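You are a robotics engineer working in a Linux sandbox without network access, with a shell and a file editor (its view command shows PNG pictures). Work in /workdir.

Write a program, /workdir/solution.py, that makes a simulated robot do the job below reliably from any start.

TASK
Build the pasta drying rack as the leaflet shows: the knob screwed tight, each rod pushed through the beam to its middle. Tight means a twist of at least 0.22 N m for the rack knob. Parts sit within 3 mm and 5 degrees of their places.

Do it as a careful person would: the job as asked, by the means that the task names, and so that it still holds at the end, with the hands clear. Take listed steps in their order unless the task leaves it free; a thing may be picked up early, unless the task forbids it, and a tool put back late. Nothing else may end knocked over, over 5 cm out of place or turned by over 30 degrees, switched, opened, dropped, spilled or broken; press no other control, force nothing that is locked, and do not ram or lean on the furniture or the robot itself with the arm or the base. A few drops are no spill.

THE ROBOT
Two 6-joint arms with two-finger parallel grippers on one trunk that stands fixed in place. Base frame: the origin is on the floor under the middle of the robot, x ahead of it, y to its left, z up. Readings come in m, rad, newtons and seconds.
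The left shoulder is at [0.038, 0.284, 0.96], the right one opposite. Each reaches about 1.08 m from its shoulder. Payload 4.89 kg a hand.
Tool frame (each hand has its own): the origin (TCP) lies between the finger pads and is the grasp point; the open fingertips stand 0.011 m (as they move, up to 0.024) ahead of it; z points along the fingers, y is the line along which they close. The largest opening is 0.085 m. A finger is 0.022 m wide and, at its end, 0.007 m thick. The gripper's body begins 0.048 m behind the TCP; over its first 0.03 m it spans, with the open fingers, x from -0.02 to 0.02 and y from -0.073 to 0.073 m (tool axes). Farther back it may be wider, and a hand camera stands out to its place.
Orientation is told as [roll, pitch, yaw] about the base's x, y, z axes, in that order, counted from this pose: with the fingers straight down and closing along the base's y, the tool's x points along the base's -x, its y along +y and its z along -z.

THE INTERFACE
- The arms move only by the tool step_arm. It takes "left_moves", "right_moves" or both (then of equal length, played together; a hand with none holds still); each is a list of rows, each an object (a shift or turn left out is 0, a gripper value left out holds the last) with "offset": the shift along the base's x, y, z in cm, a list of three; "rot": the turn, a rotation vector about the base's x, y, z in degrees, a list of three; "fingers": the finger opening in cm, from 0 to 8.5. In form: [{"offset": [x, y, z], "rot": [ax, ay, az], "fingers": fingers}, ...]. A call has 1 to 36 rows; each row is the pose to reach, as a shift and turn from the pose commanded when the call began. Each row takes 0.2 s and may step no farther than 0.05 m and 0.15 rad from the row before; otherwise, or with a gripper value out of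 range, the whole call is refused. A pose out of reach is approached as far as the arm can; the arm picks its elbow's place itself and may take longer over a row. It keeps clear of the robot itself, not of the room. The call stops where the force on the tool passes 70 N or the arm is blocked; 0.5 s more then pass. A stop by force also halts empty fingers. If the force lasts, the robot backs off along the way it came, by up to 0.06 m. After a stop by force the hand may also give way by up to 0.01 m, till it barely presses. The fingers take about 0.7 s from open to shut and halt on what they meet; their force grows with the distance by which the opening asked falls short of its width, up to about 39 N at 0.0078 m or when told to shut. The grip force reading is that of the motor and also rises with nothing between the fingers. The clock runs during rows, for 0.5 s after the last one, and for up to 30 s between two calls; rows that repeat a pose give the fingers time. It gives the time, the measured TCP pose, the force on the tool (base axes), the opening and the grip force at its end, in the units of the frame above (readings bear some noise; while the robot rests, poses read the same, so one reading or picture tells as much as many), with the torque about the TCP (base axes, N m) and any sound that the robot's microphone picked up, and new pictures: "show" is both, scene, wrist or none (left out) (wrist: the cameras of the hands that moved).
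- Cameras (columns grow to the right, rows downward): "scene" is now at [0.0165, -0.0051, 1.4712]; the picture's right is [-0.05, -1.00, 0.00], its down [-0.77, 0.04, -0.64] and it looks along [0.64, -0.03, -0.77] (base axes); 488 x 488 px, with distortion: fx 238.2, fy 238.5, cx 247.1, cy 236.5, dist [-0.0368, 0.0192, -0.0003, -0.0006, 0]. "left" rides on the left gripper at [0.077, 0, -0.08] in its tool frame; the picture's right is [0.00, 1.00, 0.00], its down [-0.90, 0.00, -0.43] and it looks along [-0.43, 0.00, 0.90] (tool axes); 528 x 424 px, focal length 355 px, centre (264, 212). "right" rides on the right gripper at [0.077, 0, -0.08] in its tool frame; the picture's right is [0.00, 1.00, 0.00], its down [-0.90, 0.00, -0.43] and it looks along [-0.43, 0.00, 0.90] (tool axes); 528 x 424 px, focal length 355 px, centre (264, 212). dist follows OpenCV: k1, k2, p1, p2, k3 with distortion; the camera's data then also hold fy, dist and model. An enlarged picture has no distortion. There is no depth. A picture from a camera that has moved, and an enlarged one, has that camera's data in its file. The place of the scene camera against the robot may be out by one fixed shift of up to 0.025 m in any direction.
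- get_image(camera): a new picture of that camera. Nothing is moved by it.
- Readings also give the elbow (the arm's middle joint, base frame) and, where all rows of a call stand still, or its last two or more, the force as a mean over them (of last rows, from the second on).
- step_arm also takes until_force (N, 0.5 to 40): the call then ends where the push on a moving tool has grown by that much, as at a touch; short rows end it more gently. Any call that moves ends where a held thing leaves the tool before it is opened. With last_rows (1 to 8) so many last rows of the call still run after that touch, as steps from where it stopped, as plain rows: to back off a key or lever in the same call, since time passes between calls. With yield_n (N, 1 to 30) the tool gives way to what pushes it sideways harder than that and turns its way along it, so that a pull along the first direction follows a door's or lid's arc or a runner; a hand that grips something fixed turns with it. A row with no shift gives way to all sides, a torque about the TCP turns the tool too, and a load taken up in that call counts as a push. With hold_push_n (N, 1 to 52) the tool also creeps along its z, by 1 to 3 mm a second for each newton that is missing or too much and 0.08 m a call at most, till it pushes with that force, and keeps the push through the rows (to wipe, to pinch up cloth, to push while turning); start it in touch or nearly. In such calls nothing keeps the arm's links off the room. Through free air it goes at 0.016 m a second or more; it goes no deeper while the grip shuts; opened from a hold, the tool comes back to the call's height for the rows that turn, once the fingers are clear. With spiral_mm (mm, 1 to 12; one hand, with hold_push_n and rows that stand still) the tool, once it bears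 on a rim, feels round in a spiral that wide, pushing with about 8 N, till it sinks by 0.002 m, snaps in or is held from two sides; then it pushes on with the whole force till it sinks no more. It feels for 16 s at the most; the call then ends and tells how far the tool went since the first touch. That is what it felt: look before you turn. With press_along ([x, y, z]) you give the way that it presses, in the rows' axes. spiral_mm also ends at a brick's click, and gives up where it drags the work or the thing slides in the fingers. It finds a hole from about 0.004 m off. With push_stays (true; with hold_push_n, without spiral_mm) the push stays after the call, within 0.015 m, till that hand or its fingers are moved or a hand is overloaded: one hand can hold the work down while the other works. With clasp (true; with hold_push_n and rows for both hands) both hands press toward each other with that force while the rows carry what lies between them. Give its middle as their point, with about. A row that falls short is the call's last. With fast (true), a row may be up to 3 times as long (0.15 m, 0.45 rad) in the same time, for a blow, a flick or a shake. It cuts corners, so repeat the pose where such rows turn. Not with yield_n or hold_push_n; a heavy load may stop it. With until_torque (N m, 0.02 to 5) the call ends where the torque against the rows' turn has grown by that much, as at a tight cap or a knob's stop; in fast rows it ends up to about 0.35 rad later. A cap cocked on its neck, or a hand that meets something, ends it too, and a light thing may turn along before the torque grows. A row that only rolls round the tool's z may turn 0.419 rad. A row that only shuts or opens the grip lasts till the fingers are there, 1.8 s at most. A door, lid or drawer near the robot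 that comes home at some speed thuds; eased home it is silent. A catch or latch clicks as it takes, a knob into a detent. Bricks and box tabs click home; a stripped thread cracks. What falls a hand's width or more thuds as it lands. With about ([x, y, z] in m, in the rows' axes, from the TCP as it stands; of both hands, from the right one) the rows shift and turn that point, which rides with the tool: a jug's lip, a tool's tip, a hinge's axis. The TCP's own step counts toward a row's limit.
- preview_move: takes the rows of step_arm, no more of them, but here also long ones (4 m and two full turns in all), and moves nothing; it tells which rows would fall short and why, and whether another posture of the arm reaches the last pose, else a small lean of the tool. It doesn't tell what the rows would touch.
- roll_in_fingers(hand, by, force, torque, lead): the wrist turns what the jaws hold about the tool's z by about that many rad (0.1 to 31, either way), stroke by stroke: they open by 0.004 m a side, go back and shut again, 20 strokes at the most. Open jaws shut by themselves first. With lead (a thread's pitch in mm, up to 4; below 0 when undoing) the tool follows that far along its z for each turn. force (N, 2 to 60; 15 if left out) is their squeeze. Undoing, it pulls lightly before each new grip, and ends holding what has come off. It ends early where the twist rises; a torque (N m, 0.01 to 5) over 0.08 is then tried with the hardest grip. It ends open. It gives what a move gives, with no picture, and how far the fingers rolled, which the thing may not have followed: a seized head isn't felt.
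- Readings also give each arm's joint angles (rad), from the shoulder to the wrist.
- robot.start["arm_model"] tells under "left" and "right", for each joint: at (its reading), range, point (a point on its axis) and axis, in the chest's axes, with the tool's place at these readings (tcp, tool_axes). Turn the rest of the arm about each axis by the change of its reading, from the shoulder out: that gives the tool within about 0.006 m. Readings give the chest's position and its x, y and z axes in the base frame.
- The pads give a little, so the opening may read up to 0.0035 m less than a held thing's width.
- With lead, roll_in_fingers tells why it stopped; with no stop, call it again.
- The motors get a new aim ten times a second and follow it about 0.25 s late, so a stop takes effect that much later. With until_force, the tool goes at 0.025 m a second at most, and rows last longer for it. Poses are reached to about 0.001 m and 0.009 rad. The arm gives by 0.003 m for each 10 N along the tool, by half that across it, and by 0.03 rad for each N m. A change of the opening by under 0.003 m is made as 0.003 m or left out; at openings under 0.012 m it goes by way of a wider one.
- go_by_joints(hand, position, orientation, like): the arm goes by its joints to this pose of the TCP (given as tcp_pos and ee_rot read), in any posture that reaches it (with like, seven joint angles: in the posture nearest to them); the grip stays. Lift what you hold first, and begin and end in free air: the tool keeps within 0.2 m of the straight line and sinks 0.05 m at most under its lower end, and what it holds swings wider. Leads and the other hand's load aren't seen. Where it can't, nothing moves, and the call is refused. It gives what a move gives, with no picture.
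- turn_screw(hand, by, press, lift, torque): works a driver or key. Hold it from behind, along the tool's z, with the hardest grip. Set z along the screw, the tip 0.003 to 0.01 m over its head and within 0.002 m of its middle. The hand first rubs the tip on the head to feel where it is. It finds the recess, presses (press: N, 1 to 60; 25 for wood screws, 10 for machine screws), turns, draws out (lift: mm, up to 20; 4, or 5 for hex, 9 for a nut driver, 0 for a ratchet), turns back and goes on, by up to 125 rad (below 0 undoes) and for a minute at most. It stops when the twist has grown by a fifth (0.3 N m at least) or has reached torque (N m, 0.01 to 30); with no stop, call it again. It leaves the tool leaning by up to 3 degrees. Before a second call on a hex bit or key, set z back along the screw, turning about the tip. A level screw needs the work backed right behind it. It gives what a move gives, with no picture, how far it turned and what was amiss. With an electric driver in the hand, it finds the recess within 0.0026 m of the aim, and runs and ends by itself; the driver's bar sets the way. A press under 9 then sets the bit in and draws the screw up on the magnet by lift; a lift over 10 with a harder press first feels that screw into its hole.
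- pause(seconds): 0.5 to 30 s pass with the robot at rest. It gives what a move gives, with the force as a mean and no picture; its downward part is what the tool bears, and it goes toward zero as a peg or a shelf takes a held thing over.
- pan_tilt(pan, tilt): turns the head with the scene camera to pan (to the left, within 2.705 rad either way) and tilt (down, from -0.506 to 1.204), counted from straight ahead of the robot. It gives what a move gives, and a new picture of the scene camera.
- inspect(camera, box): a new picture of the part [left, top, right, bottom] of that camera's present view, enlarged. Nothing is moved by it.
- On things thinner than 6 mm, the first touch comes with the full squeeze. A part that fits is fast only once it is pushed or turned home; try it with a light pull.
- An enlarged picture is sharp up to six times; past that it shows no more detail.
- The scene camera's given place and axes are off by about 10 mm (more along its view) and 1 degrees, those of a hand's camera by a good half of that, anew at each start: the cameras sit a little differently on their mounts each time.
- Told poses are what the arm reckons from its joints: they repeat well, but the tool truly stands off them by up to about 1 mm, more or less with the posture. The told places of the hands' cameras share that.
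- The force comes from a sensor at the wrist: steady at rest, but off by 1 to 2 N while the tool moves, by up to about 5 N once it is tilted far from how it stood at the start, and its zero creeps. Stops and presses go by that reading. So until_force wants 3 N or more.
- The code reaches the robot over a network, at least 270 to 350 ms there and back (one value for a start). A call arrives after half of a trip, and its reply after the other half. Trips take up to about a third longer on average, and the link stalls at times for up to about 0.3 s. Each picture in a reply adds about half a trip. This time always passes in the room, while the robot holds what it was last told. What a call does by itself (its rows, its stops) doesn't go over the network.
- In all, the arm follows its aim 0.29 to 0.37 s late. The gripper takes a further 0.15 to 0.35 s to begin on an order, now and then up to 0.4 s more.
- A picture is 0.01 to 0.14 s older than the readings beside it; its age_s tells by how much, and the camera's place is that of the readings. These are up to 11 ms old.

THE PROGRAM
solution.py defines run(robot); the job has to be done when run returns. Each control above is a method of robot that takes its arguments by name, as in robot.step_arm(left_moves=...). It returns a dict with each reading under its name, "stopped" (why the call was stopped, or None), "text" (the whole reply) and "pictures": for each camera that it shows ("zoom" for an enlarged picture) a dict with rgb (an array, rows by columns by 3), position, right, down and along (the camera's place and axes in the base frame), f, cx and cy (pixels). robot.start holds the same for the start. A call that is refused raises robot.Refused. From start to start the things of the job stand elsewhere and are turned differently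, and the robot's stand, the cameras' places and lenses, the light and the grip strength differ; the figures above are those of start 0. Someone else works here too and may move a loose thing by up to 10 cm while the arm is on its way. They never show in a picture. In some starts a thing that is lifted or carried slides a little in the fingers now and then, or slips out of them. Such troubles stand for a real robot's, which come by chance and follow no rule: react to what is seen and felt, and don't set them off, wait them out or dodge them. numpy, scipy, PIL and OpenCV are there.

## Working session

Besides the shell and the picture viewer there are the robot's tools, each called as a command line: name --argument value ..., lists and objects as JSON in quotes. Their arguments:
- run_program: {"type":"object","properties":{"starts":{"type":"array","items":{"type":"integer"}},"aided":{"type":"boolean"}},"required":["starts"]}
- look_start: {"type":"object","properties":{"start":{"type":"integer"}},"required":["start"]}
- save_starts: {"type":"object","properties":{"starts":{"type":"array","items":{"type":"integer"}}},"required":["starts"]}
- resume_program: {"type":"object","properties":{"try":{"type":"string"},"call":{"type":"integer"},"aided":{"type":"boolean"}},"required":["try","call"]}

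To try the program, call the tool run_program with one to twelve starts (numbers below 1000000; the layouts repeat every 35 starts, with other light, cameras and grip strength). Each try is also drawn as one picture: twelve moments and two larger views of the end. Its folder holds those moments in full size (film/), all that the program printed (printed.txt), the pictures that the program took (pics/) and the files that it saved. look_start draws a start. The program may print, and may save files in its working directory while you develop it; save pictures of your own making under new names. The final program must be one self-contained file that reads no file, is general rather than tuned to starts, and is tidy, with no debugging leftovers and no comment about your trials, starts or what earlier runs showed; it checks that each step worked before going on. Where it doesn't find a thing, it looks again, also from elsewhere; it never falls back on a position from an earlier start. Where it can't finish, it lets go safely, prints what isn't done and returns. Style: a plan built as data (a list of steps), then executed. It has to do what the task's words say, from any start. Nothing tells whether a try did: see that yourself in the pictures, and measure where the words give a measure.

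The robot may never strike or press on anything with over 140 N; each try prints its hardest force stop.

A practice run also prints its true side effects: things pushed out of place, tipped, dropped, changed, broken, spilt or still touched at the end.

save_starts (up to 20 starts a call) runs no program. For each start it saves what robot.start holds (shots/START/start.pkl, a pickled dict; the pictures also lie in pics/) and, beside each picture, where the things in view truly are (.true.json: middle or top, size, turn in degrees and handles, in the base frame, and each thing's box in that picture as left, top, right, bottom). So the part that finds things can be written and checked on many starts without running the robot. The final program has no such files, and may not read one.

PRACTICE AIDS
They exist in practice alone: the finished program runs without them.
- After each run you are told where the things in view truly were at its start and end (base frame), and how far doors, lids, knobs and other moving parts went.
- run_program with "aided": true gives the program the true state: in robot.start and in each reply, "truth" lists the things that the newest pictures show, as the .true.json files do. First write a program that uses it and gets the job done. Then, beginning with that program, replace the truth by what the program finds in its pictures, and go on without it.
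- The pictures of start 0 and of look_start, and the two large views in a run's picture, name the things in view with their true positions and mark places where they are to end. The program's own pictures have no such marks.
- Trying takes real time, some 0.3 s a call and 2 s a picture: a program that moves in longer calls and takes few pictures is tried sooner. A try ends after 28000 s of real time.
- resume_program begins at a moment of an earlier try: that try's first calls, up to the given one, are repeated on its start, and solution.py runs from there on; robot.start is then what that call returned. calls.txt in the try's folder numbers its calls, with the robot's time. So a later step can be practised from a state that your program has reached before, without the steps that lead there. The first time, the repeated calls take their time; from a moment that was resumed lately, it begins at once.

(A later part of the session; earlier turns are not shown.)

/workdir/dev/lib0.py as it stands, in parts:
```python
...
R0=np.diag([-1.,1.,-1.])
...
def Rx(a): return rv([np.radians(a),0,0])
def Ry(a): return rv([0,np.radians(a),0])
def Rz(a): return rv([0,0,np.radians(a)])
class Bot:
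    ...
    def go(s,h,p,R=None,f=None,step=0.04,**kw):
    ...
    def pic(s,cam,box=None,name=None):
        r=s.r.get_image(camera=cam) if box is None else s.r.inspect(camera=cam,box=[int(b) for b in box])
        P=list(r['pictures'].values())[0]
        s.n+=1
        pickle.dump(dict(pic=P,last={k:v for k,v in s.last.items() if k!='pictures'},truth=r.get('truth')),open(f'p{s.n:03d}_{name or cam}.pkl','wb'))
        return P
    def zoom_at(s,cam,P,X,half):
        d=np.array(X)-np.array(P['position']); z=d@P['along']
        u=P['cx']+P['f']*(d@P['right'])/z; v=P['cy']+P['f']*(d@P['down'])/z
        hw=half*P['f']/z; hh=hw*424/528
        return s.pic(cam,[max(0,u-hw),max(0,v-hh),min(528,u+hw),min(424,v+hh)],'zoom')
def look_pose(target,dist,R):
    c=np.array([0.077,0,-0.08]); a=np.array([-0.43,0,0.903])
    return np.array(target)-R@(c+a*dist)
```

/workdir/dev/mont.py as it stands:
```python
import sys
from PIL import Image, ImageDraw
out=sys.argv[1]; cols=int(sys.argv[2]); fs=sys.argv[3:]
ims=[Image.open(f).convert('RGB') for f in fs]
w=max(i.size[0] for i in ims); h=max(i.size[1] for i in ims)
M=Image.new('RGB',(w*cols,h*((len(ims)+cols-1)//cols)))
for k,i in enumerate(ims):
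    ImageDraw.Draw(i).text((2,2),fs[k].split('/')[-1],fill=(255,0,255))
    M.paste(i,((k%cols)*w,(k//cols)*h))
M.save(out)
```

View /workdir/pics/m.png

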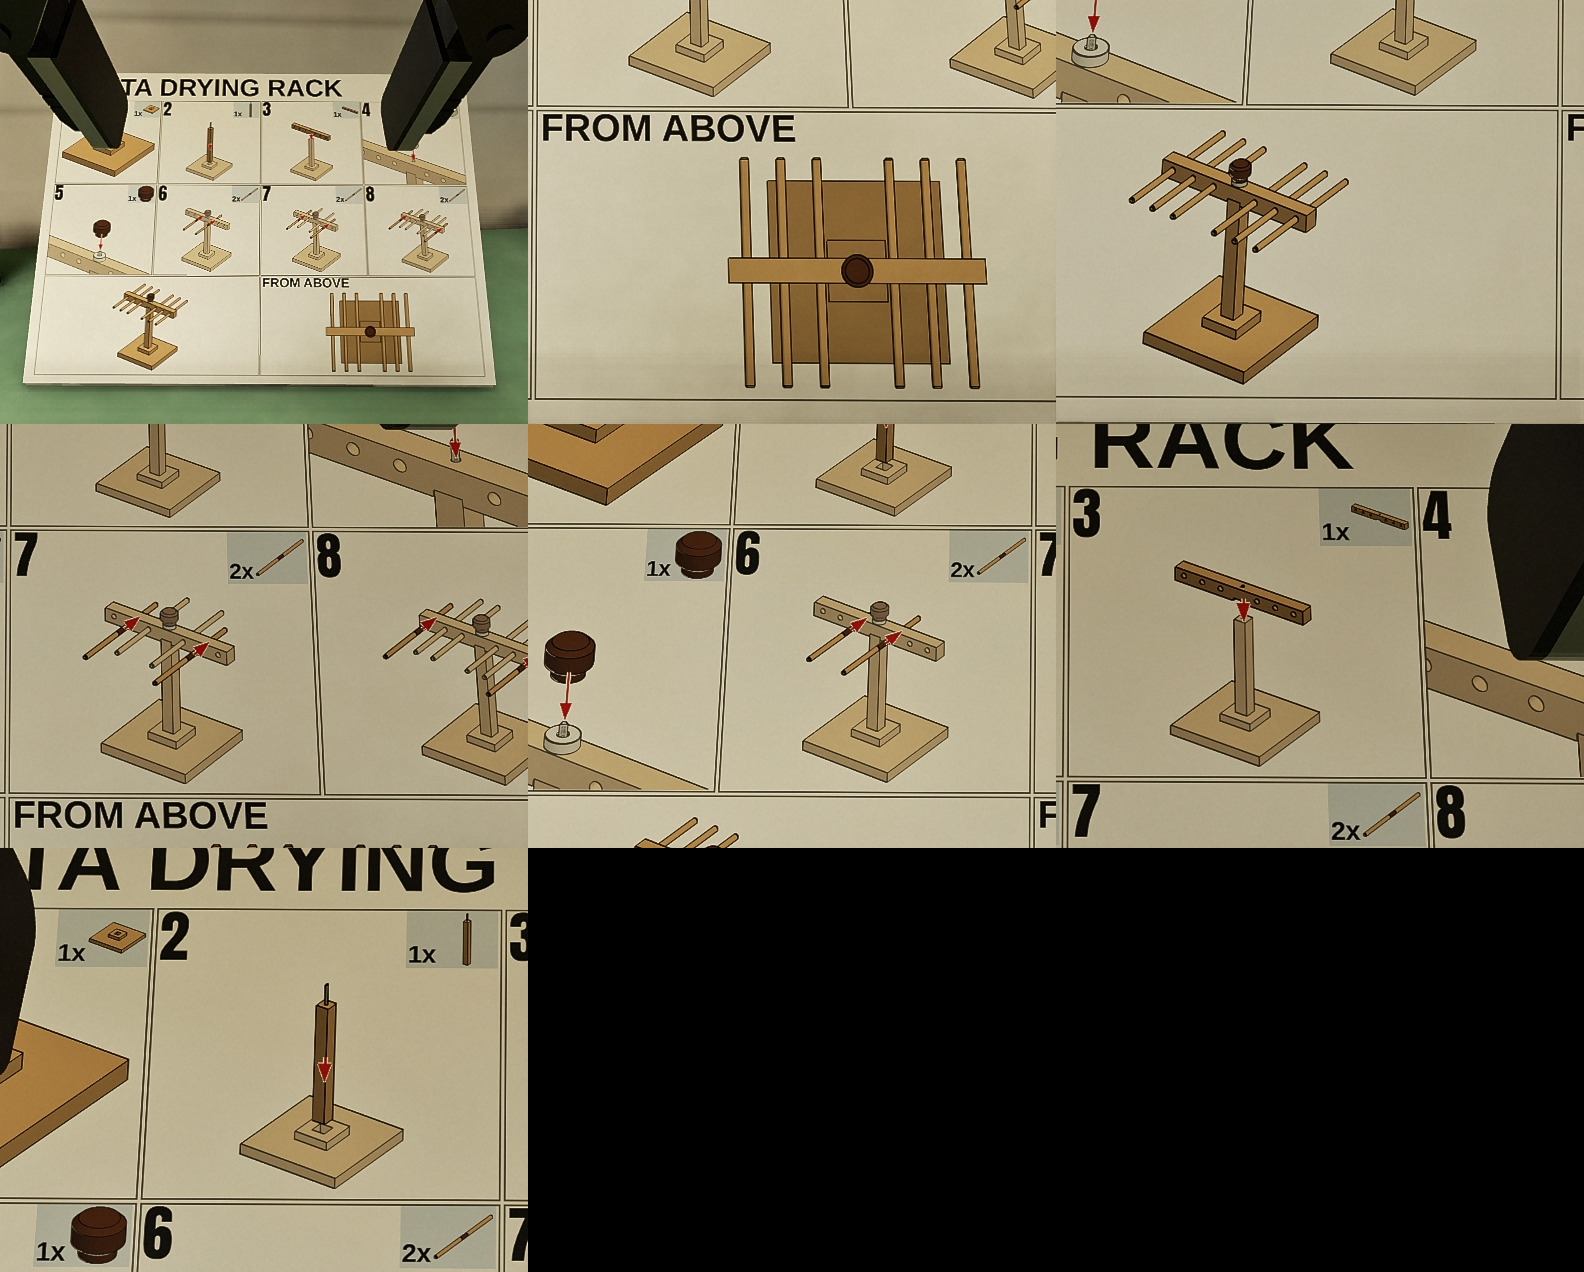

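```bash
cd /workdir/dev; cat lib0.py > ../solution.py; cat >> ../solution.py <<'EOF'
def run(robot):
    b=Bot(robot)
    T={t['name']:t for t in robot.start['truth'][::-1]}
    b.go('right',[0.45,-0.55,1.1])
    base=np.array([0.76,-0.092,0.776])
    for yaw,pitch,roll in ((0,10,0),(-70,10,0),(50,0,0),(-20,-25,0),(-20,5,-30)):
        R=Rz(yaw)@Ry(pitch)@Rx(roll)@R0
        b.go('left',look_pose(base,0.26,R),R)
        P=b.pic('left')
        b.zoom_at('left',P,base,0.05)
    R=Rz(0)@Ry(0)@R0
    b.go('left',[0.8,0.1,0.95],R)
    for X,yaw,pitch,half in (([0.704,0.268,0.755],15,-25,0.06),([0.704,0.268,0.755],15,10,0.06),([0.82,0.185,0.75],0,-25,0.06),([0.82,0.185,0.75],0,10,0.06),([0.84,0.074,0.75],-70,0,0.1)):
        R=Rz(yaw)@Ry(pitch)@R0
        b.go('left',look_pose(X,0.24,R),R)
        P=b.pic('left')
        b.zoom_at('left',P,X,half)
    b.zoom_at('left',P,[0.955,0.07,0.752],0.04)
    b.go('left',[0.6,0.3,1.05],R0)
    X=[0.878,-0.368,0.757]
    for yaw,pitch in ((-25,0),(65,0),(-25,-30)):
        R=Rz(yaw)@Ry(pitch)@R0
        b.go('right',look_pose(X,0.27,R),R)
        P=b.pic('right')
        b.zoom_at('right',P,X,0.08)
EOF
```

```text
(no output)
```

run_program --starts '[0]' --aided true

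```text
start 0: the program ran to its end; ended at 55 s after 43 calls; force stops 0; side effects: none; picture: runs/005_start0/film.png
truly, at the start (base frame, m): pasta rack base middle [0.76, -0.092, 0.758], turned -21.0 degrees; rack post middle [0.839, 0.074, 0.752], turned -92.0 degrees; rack beam middle [0.704, 0.268, 0.755], turned 105.0 degrees; spacer ring middle [0.847, 0.205, 0.744], turned -158.0 degrees; drying rod middle [0.841, -0.351, 0.757], turned -25.0 degrees; drying rod middle [0.878, -0.368, 0.757], turned -25.0 degrees; drying rod middle [0.914, -0.385, 0.757], turned -25.0 degrees; drying rod middle [0.95, -0.402, 0.757], turned -25.0 degrees; drying rod middle [0.986, -0.419, 0.757], turned -25.0 degrees; drying rod middle [1.022, -0.436, 0.757], turned -25.0 degrees; rack knob middle [0.796, 0.165, 0.753], turned -165.0 degrees
truly, at the end (base frame, m): pasta rack base middle [0.76, -0.092, 0.758], turned -21.0 degrees; rack post middle [0.839, 0.074, 0.752], turned -92.0 degrees; rack beam middle [0.704, 0.268, 0.755], turned 105.0 degrees; spacer ring middle [0.847, 0.205, 0.744], turned -158.0 degrees; drying rod middle [0.841, -0.351, 0.757], turned -25.0 degrees; drying rod middle [0.878, -0.368, 0.757], turned -25.0 degrees; drying rod middle [0.914, -0.385, 0.757], turned -25.0 degrees; drying rod middle [0.95, -0.402, 0.757], turned -25.0 degrees; drying rod middle [0.986, -0.419, 0.757], turned -25.0 degrees; drying rod middle [1.022, -0.436, 0.757], turned -25.0 degrees; rack knob middle [0.796, 0.165, 0.753], turned -165.0 degrees; rod rest middle [0.932, -0.394, 0.748], turned -115.0 degrees
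right go [ 0.45 -0.55  1.1 ] err [-0.4  0.2  0.3] [ 0.23 -0.11  0.  ] None F [-0.3, 0.2, -0.1] q [-0.654, -0.244, 0.0, 1.892, 1.648, 1.569, -0.654]
left go [ 0.7526 -0.092   0.9345] err [-1.7  0.4 -1.2] [ 0.  -0.2  0. ] None F [-0.7, 0.3, 0.5] q [0.459, 1.255, 0.0, 0.072, 1.173, 1.494, 0.454]
left go [ 0.7575 -0.0851  0.9345] err [-6.2 -5.4 -1.2] [-0.3 -0.2 66.7] None F [-1.1, 0.2, 0.5] q [0.461, 1.276, 0.0, 0.028, 1.147, 1.503, 0.398]
left go [ 0.7376 -0.1187  0.9308] err [-0.3 -0.3  1.1] [-0.05  0.12 -0.1 ] None F [-0.1, 0.0, 0.4] q [0.517, 1.025, 0.0, 0.565, 1.59, 1.569, 1.388]
left go [ 0.6689 -0.0588  0.9016] err [ 0.3  0.2 -0.4] [-0.01 -0.34 -0.06] None F [0.2, -1.0, 1.1] q [0.515, 0.634, 0.0, 1.546, 2.616, 1.642, 0.148]
left go [ 0.7649 -0.0114  0.9126] err [ 0.  0. -1.] [ 0.13  0.24 -0.11] None F [-1.4, -0.3, 1.9] q [0.239, 0.918, 0.0, 0.864, 1.627, 1.061, -0.127]
left go [0.8  0.1  0.95] err [0.2 0.3 1.6] [-0.4  -0.12  0.17] None F [-0.5, -0.4, 0.3] q [0.239, 0.806, 0.0, 0.922, 1.73, 1.564, 0.243]
left go [0.6253 0.2469 0.8678] err [-0.8  0.  -1. ] [-0.02  0.07 -0.22] None F [0.3, -1.0, 0.0] q [0.136, 0.374, 0.0, 2.103, 2.883, 1.733, 0.361]
left go [0.702  0.2675 0.8942] err [ 0.7 -0.3  0.6] [ 0.5   0.1  -0.19] None F [-0.7, 0.1, 0.5] q [0.014, 0.578, 0.0, 1.429, 1.836, 1.532, 0.271]
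left go [0.7385 0.185  0.8628] err [-0.2  0.1 -0.5] [-0.05 -0.1   0.26] None F [-0.1, -0.9, 0.2] q [0.171, 0.588, 0.0, 1.756, 2.775, 1.642, 0.159]
left go [0.8179 0.185  0.8892] err [ 0.2 -0.1  0.3] [ 0.  -0.2  0. ] None F [-0.9, -0.2, 0.8] q [0.124, 0.922, 0.0, 0.834, 1.587, 1.55, 0.122]
left go [0.831  0.0986 0.8867] err [ 0.1  0.3 -0.3] [ 0.07  0.15 -0.36] None F [-0.7, 0.4, 0.5] q [0.234, 0.935, 0.0, 0.85, 1.782, 1.571, -0.995]
left go [0.6  0.3  1.05] err [-0.6  0.1  0. ] [-0.23  0.34  0.  ] None F [-0.5, -0.5, 0.1] q [-0.028, 0.131, 0.0, 1.669, 1.794, 1.567, -0.028]
right go [ 0.8426 -0.3515  0.9208] err [ 0.4 -0.  -0.2] [-0.06  0.15  0.19] None F [-0.4, 0.0, 0.1] q [-0.084, 0.771, 0.0, 1.063, 1.831, 1.573, 0.349]
right go [ 0.8615 -0.4034  0.9208] err [-0.2 -0.2 -0. ] [ 0.23  0.21 -0.2 ] None F [-0.1, 0.2, 0.3] q [-0.148, 0.815, 0.0, 0.984, 1.794, 1.567, -1.279]
right go [ 0.7731 -0.3191  0.8793] err [-0.3 -0.2  0.3] [-0.13 -0.28 -0.32] None F [0.4, -1.1, 0.1] q [0.031, 0.586, 0.0, 1.749, 2.815, 1.801, 0.415]
```

```bash
cd /workdir; fs=($(ls runs/005_start0/pics/*.png | tail -n +4)); echo ${#fs[@]}; python3 dev/mont.py pics/m.png 4 ${fs[@]:0:12}; python3 dev/mont.py pics/m2.png 4 ${fs[@]:12:16}
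```

```text
27
```

View /workdir/pics/m.png

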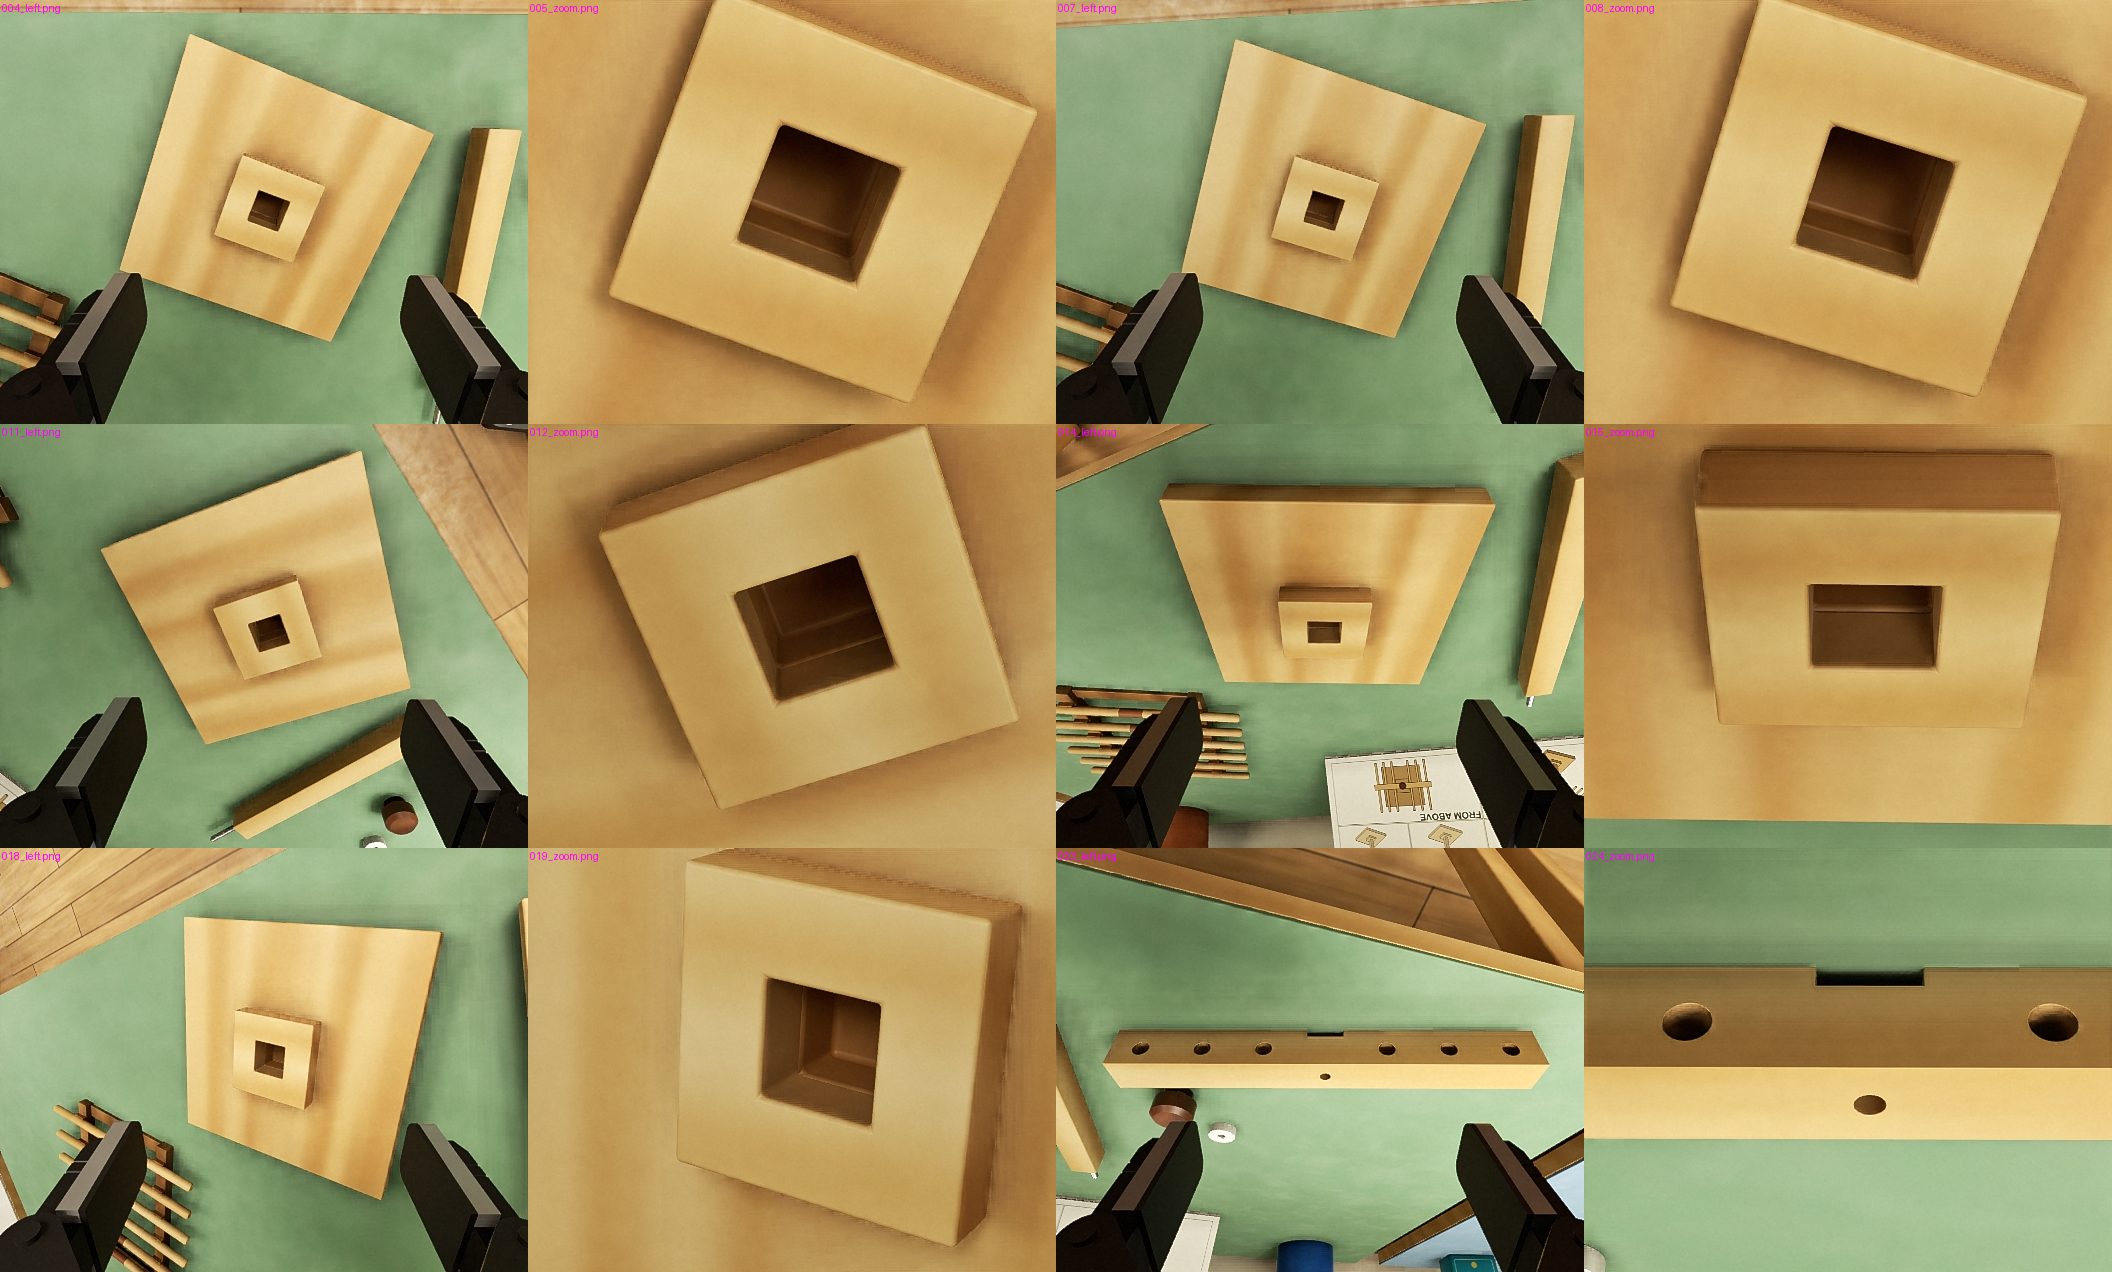

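View /workdir/pics/m2.png

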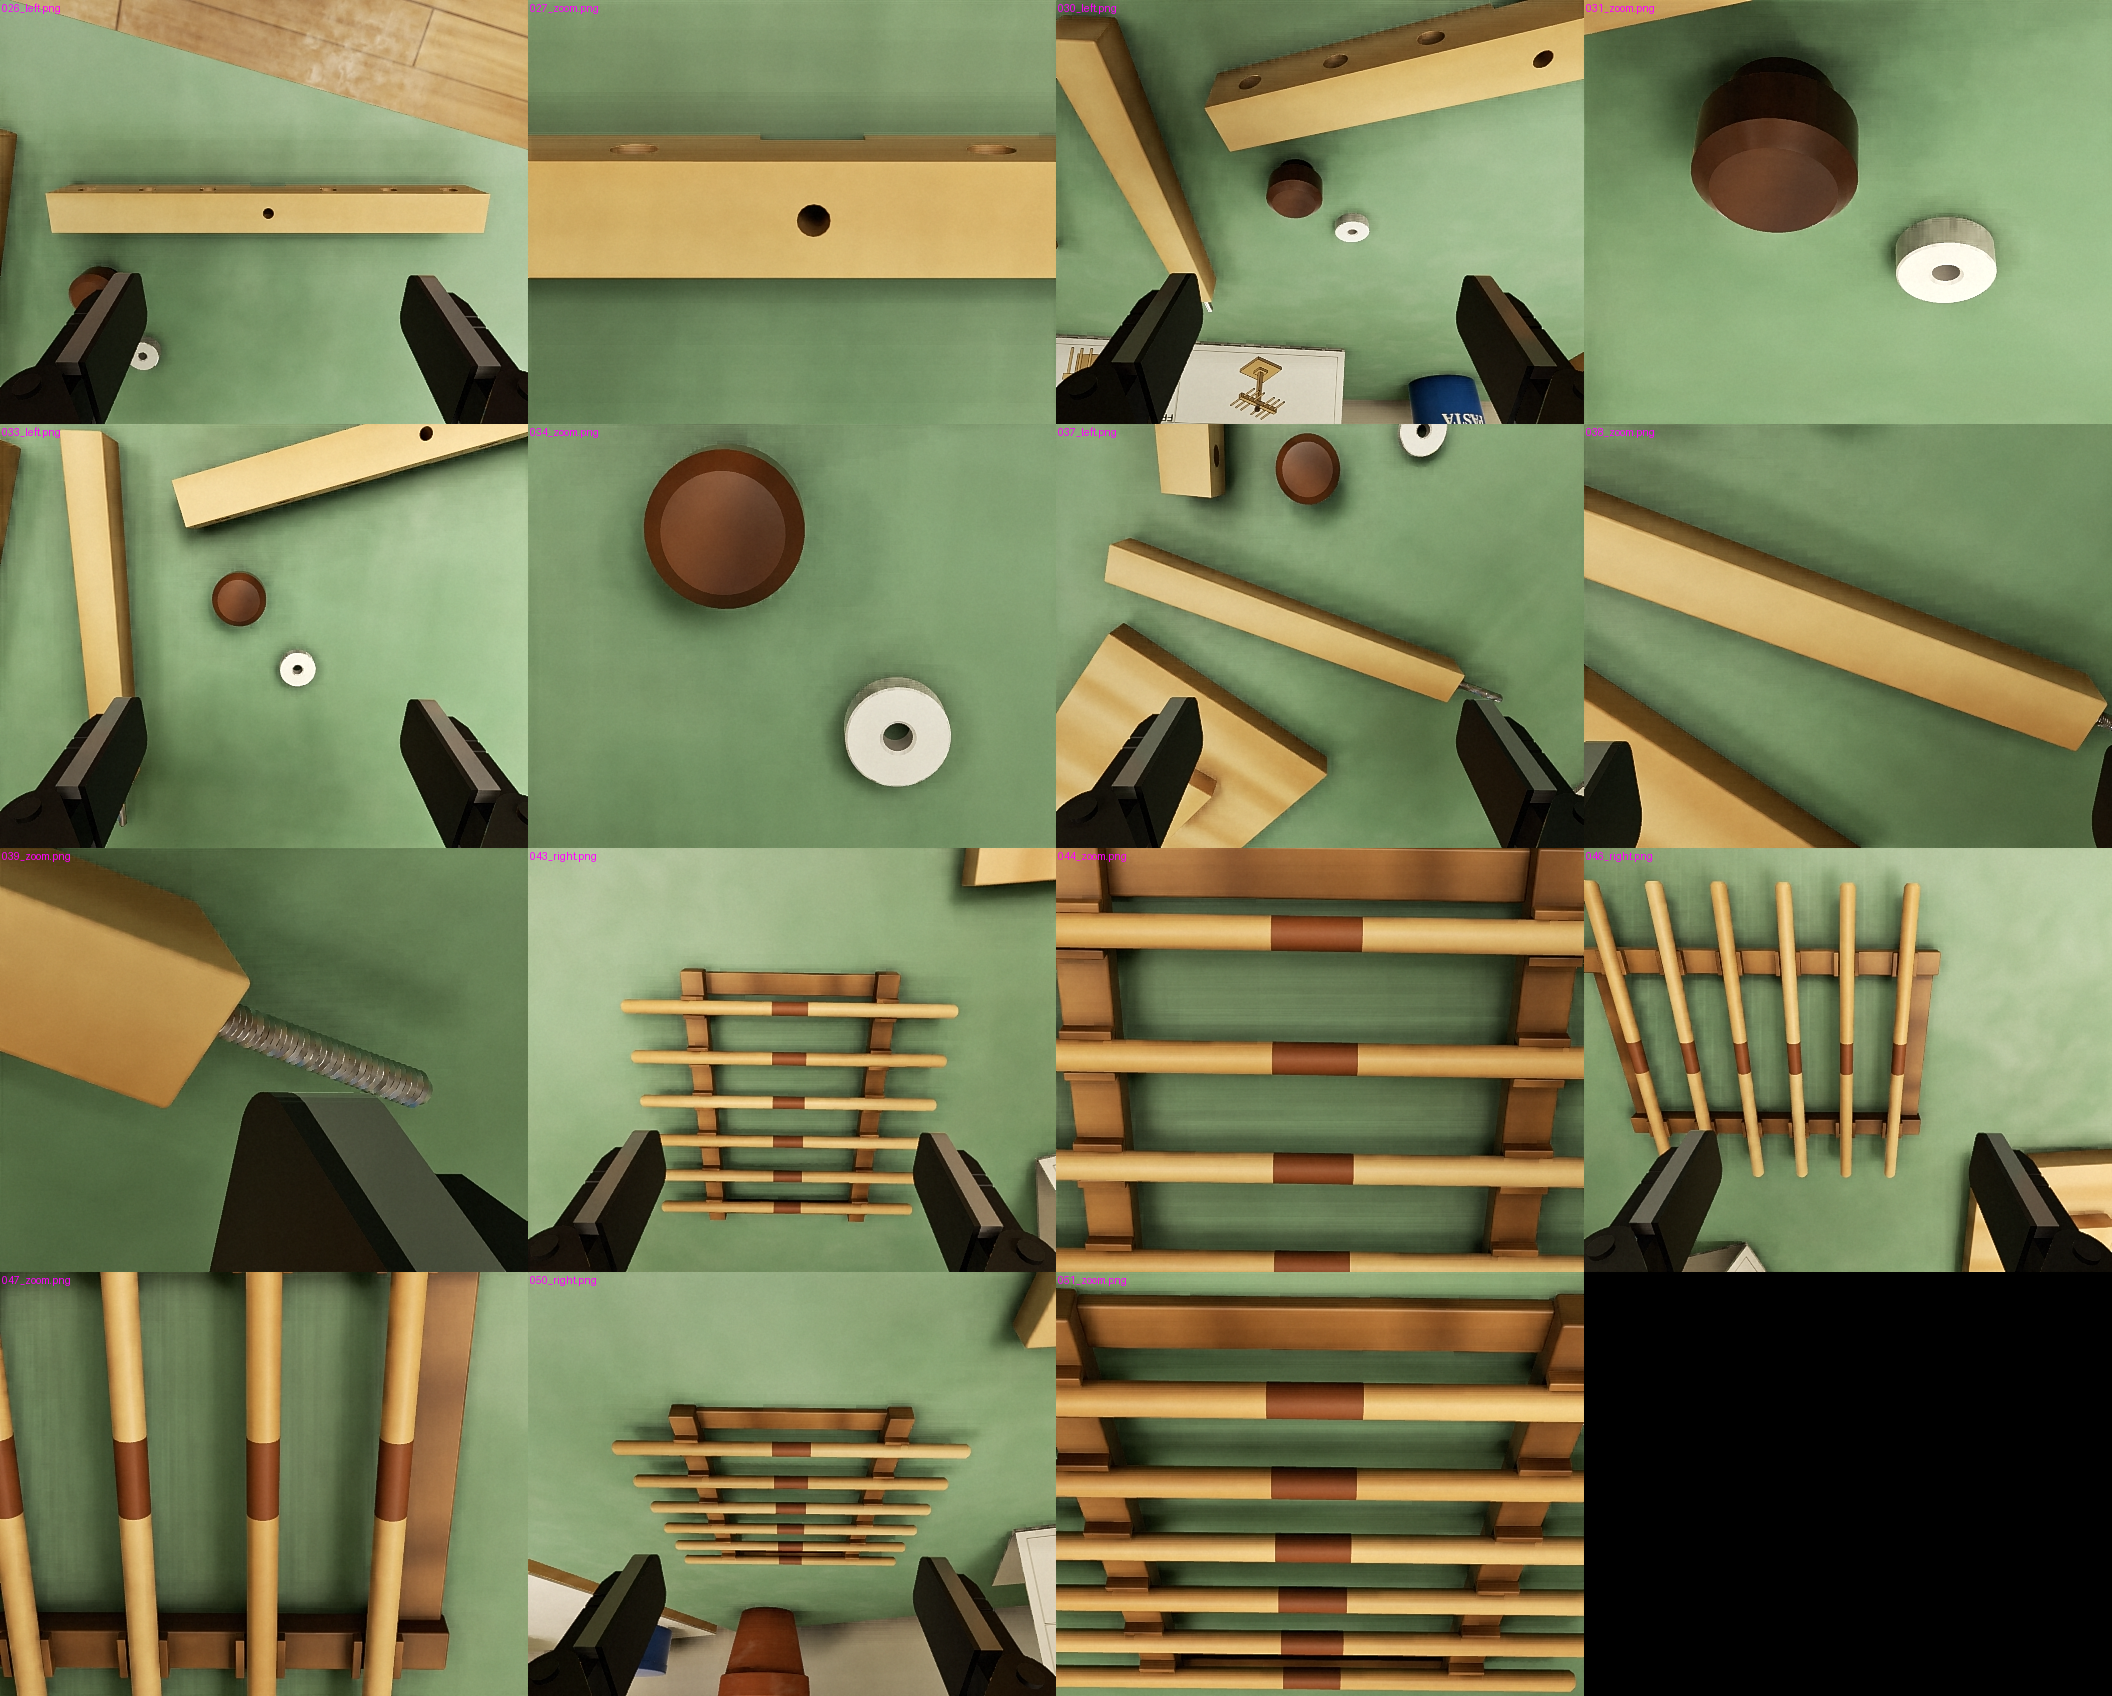

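```bash
cd /workdir; python3 - <<'EOF'
import pickle
from PIL import Image
M=Image.new('RGB',(5*396,4*318))
for s in range(20):
    d=pickle.load(open(f'shots/{s}/start.pkl','rb'))
    M.paste(Image.fromarray(d['pictures']['left']['rgb']).resize((396,318)),((s%5)*396,(s//5)*318))
M.save('pics/m.png')
EOF
cat runs/005_start0/pics/004_left.json; echo; cat runs/005_start0/pics/005_zoom.json; echo; cat runs/002_start0/pics/001_zoom.json; python3 -c "
import pickle
d=pickle.load(open('runs/005_start0/p002_zoom.pkl','rb'));print({k:v for k,v in d['pic'].items() if k!='rgb'}); print(d['last']['text'])"; python3 -c "import cv2,scipy,numpy;print(cv2.__version__,scipy.__version__,numpy.__version__)"
```

```text
{"position": [0.689, -0.0904, 1.025], "right": [-0.0003, 1.0, -0.0013], "down": [0.9631, 0.0006, 0.2691], "along": [0.2691, -0.0011, -0.9631], "f": 355.1, "cx": 264.0, "cy": 212.0, "age_s": 0.017}
{"position": [0.6889, -0.0904, 1.025], "right": [-0.0003, 1.0, -0.0013], "down": [0.9631, 0.0006, 0.2691], "along": [0.2691, -0.0011, -0.9631], "f": 1368.5, "cx": 273.6, "cy": 208.1, "age_s": 0.018}
{"position": [0.0165, -0.0051, 1.4712], "right": [-0.0502, -0.9987, 0.0], "down": [-0.7665, 0.0385, -0.6411], "along": [0.6403, -0.0321, -0.7674], "f": 1148.2, "cx": 278.1, "cy": 834.6, "age_s": 0.035}{'position': array([ 0.6889, -0.0904,  1.025 ]), 'right': array([-3.0e-04,  1.0e+00, -1.3e-03]), 'down': array([9.631e-01, 6.000e-04, 2.691e-01]), 'along': array([ 0.2691, -0.0011, -0.9631]), 'f': 1368.5, 'cx': 273.6, 'cy': 208.1, 'age_s': 0.018}
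clock: 5.3
left_tcp_pos: [0.7509, -0.0916, 0.9333]
left_ee_rot: [0.0, 0.171, 0.0]
left_wrist_force: [-0.7, 0.3, 0.5]
left_torque: [-0.03, -0.11, 0.01]
left_opening: 0.0851
left_grip_force: 0.1
left_joint angles: [0.459, 1.255, 0.0, 0.072, 1.173, 1.494, 0.454]
left_elbow: [0.4191, 0.2349, 1.0921]
right_tcp_pos: [0.4496, -0.55, 1.1002]
right_ee_rot: [-0.002, 0.0, 0.0]
right_wrist_force: [-0.2, 0.1, -0.2]
right_torque: [-0.02, -0.03, 0.01]
right_opening: 0.0851
right_grip_force: 0.1
right_joint angles: [-0.653, -0.244, 0.0, 1.892, 1.648, 1.573, -0.653]
right_elbow: [-0.0169, -0.3521, 1.372]
left joints allow a turn about the tool's z of: [3.491, -2.443]
chest position: [0.0, 0.0, 0.96]
chest axes: [[1.0, -0.0001, 0.0001], [0.0001, 1.0, 0.0], [-0.0001, 0.0, 1.0]]
head pan, tilt: [-0.051, 0.874]
4.12.0 1.16.1 2.3.5
```

View /workdir/pics/m.png

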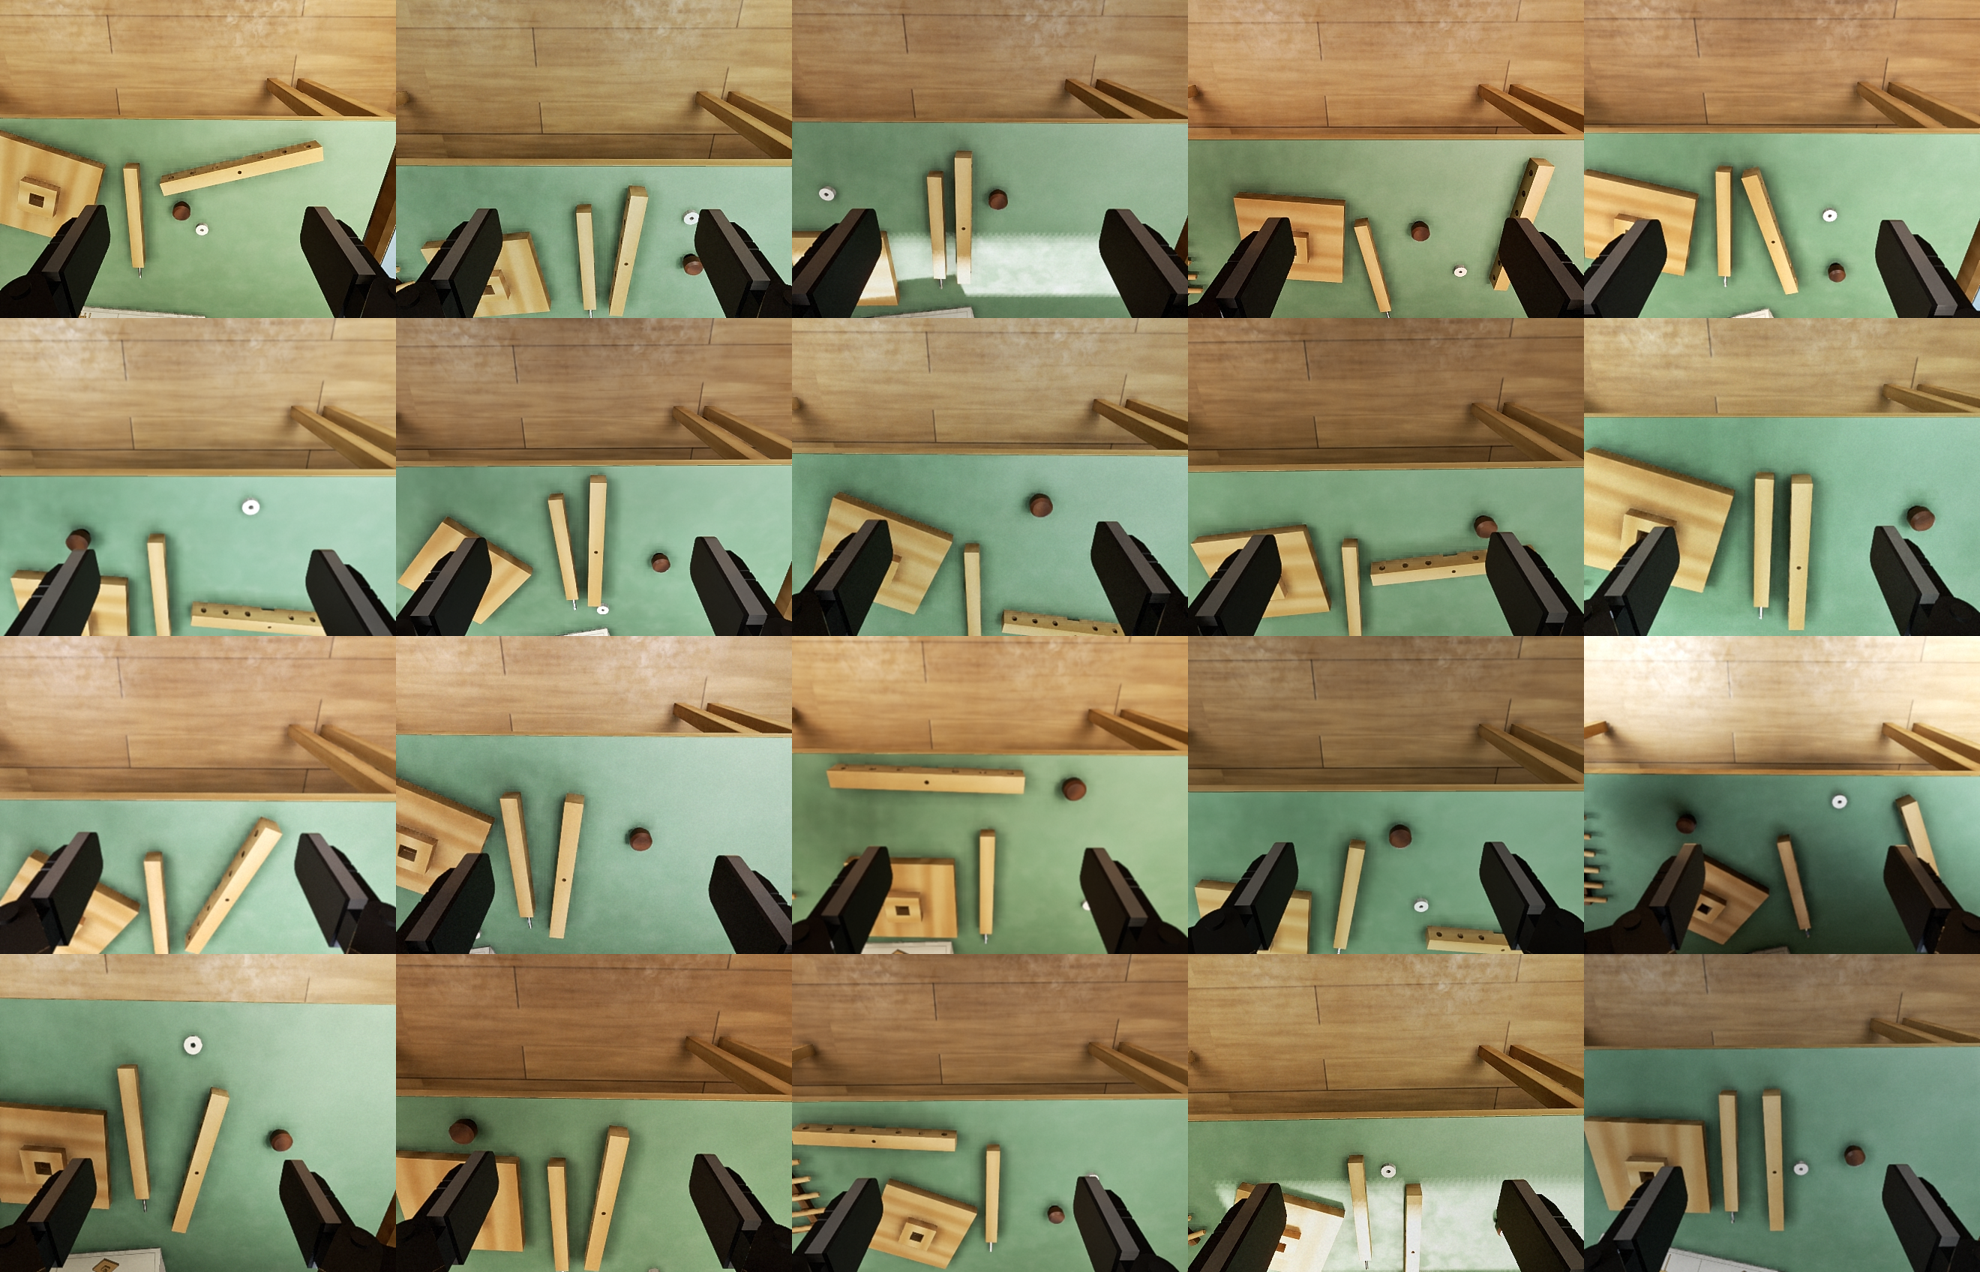

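```bash
cd /workdir/dev; cat > kin.py <<'EOF'
import numpy as np, pickle
from lib0 import *
d=pickle.load(open('/workdir/shots/0/start.pkl','rb'))
class Arm:
    def __init__(s,m,chest):
        k=[i for i,a in enumerate(m['axis']) if np.linalg.norm(a)>0.5]
        s.k=k; s.at=np.array(m['at'])[k]; s.range=np.array(m['range'])[k]
        s.pt=np.array(m['point'])[k]+chest; s.ax=np.array(m['axis'])[k]; s.ax/=np.linalg.norm(s.ax,axis=1)[:,None]
        s.tcp=np.array(m['tcp'])+chest; s.R=np.array(m['tool_axes']).T
    def fk(s,q):
        R=np.eye(3); t=np.zeros(3); P=[];A=[]
        for p,a,dq in zip(s.pt,s.ax,q-s.at):
            P.append(R@p+t); A.append(R@a)
            Ri=cv2.Rodrigues(a*dq)[0]
            t=t+R@(p-Ri@p); R=R@Ri
        return R@s.tcp+t,R@s.R,np.array(P),np.array(A)
    def ik(s,p,R,q=None):
        q=s.at.copy() if q is None else q.copy()
        for i in range(60):
            pc,Rc,P,A=s.fk(q)
            e=np.r_[p-pc,0.3*cv2.Rodrigues(R@Rc.T)[0].ravel()]
            if np.linalg.norm(e)<2e-4: return q
            J=np.vstack([np.cross(A,pc-P).T,0.3*A.T])
            dq=J.T@np.linalg.solve(J@J.T+1e-4*np.eye(6),e)
            q=np.clip(q+dq*min(1,0.4/np.abs(dq).max()),s.range[:,0],s.range[:,1])
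        return None
arms={h:Arm(d['arm_model'][h],np.array(d['chest position'])) for h in ('left','right')}
if __name__=='__main__':
    a=arms['left']
    print(a.fk(np.array([0.326, 1.096, 1.323, 4.077, 1.721, -0.012]))[::2])
    for h in arms:
      for z,name in((0.76,'table'),(1.03,'knob')):
        print(h,name)
        for y in (-0.4,-0.2,-0.1,0,0.1,0.2,0.4):
            xs=[x for x in np.arange(0.5,1.1,0.01) if (q:=arms[h].ik(np.array([x,y,z]),R0)) is not None and q[2]>0.25]
            print(y,round(max(xs),2) if xs else None,end=' | ')
        print()
EOF
python3 kin.py
cat > lib1.py <<'EOF'
import numpy as np, pickle, cv2
from scipy.spatial.transform import Rotation as Rot
R0=np.diag([-1.,1.,-1.])
def rv(v): return Rot.from_rotvec(v).as_matrix()
def Rx(a): return rv([np.radians(a),0,0])
def Ry(a): return rv([0,np.radians(a),0])
def Rz(a): return rv([0,0,np.radians(a)])
def logR(R): return Rot.from_matrix(R).as_rotvec()
class Bot:
    def __init__(s,robot):
        s.r=robot; s.last=robot.start; s.n=0
        s.cmd={h:s.pose(h) for h in('left','right')}
    def pose(s,h):
        return np.array(s.last[h+'_tcp_pos']), Rot.from_euler('xyz',s.last[h+'_ee_rot']).as_matrix()@R0
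    def rows(s,h,p,R,step=0.04,rstep=0.13):
        p0,Ra=s.cmd[h]; d=np.array(p)-p0; w=logR(R@Ra.T)
        n=max(1,int(np.ceil(max(np.linalg.norm(d)/step,np.linalg.norm(w)/rstep))))
        return [dict(offset=(d*100*k/n).tolist(),rot=np.degrees(w*k/n).tolist()) for k in range(1,n+1)]
    def rep(s,h,tag=''):
        pp,RR=s.pose(h); p,R=s.cmd[h]
        print(h,tag,np.round(p,4),'err',np.round((pp-p)*1000,1),np.round(np.degrees(logR(RR@R.T)),2),s.last['stopped'],'F',s.last[h+'_wrist_force'],'t',s.last['clock'])
    def go(s,h,p,R=None,f=None,step=0.04,**kw):
        if R is None: R=s.cmd[h][1]
        rows=s.rows(h,p,R,step)
        if f is not None:
            for r in rows: r['fingers']=f*100
        s.last=s.r.step_arm(**{h+'_moves':rows[:36]},**kw)
        s.cmd[h]=(np.array(p,float),R)
        s.rep(h,'go')
        if s.last['stopped']: print(s.last['text']); s.cmd[h]=s.pose(h)
        return s.last
    def grip(s,h,f):
        s.last=s.r.step_arm(**{h+'_moves':[dict(fingers=f*100)]})
        print(h,'grip',f,s.last[h+'_opening'],s.last[h+'_grip_force'],s.last['stopped'])
    def pic(s,cam,box=None,name=None):
        r=s.r.get_image(camera=cam) if box is None else s.r.inspect(camera=cam,box=[int(b) for b in box])
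        P=list(r['pictures'].values())[0]
        s.n+=1
        pickle.dump(dict(pic=P,cam=cam,box=box,last={k:v for k,v in s.last.items() if k!='pictures'},truth=r.get('truth')),open(f'p{s.n:03d}_{name or cam}.pkl','wb'))
        return P
    def zoom_at(s,cam,P,X,half):
        d=np.array(X)-np.array(P['position']); z=d@P['along']
        u=P['cx']+P['f']*(d@P['right'])/z; v=P['cy']+P['f']*(d@P['down'])/z
        hw=half*P['f']/z; hh=hw*424/528
        return s.pic(cam,[max(0,u-hw),max(0,v-hh),min(528,u+hw),min(424,v+hh)],'zoom')
def look_pose(target,dist,R):
    c=np.array([0.077,0,-0.08]); a=np.array([-0.43,0,0.903])
    return np.array(target)-R@(c+a*dist)
EOF
cat lib1.py > ../solution.py; cat >> ../solution.py <<'EOF'
def run(robot):
    b=Bot(robot)
    h='right'
    for p,R in (([0.7,-0.3,1.0],R0),([0.75,-0.2,0.95],Rz(45)@R0),([0.75,-0.2,0.95],Rz(45)@Ry(-30)@R0),([0.7,-0.1,0.92],Rz(21)@R0)):
        b.go(h,p,R)
        for k in range(2):
            b.last=robot.pause(seconds=0.5); b.rep(h,'pause')
        for dx in (0.0003,0.0006,0.001,0.0,-0.001):
            b.go(h,np.array(p)+[dx,dx,dx],R)
    print(b.last['text'])
    r=robot.get_image(camera='right'); print(r.keys(), r['text'])
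    print(robot.preview_move(right_moves=[dict(offset=[40,0,0])]))
    R=Rz(-21)@R0
    b.go(h,[0.76,-0.092,0.85],R)
    b.go(h,[0.76,-0.092,0.74],R,step=0.01,until_force=6)
    p=b.cmd[h][0]
    b.go(h,p,R)
    b.go(h,p+[0,0,0.009],R)
    b.grip(h,0)
    b.pic(h)
    b.go(h,p+[0,0,0.03],R,step=0.01)
    b.last=robot.pause(seconds=1); b.rep(h,'pause'); print(b.last['text'])
    R=Rz(30)@R0
    b.go(h,p+[-0.02,-0.07,0.03],R)
    b.go(h,p+[-0.02,-0.07,0.009],R,step=0.01)
    b.grip(h,0.085)
    b.go(h,p+[-0.02,-0.07,0.2],R)
    b.pic(h)
EOF
```

```text
(array([0.84999444, 0.04979876, 0.98083459]), array([[0.0601    , 0.42      , 0.96      ],
       [0.0158958 , 0.28923996, 0.96      ],
       [0.41588258, 0.2923299 , 1.15431036],
       [0.66150214, 0.20928783, 0.86031085],
       [0.62083234, 0.08899478, 0.86032099],
       [0.71068579, 0.07443904, 0.96858857]]))
left table
-0.4 None | -0.2 0.73 | -0.1 0.81 | 0 0.87 | 0.1 0.92 | 0.2 0.95 | 0.4 0.97 | 
left knob
-0.4 None | -0.2 0.65 | -0.1 0.74 | 0 0.8 | 0.1 0.85 | 0.2 0.89 | 0.4 0.91 | 
right table
-0.4 0.97 | -0.2 0.95 | -0.1 0.92 | 0 0.87 | 0.1 0.81 | 0.2 0.73 | 0.4 None | 
right knob
-0.4 0.91 | -0.2 0.89 | -0.1 0.85 | 0 0.8 | 0.1 0.74 | 0.2 0.65 | 0.4 None | 
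```

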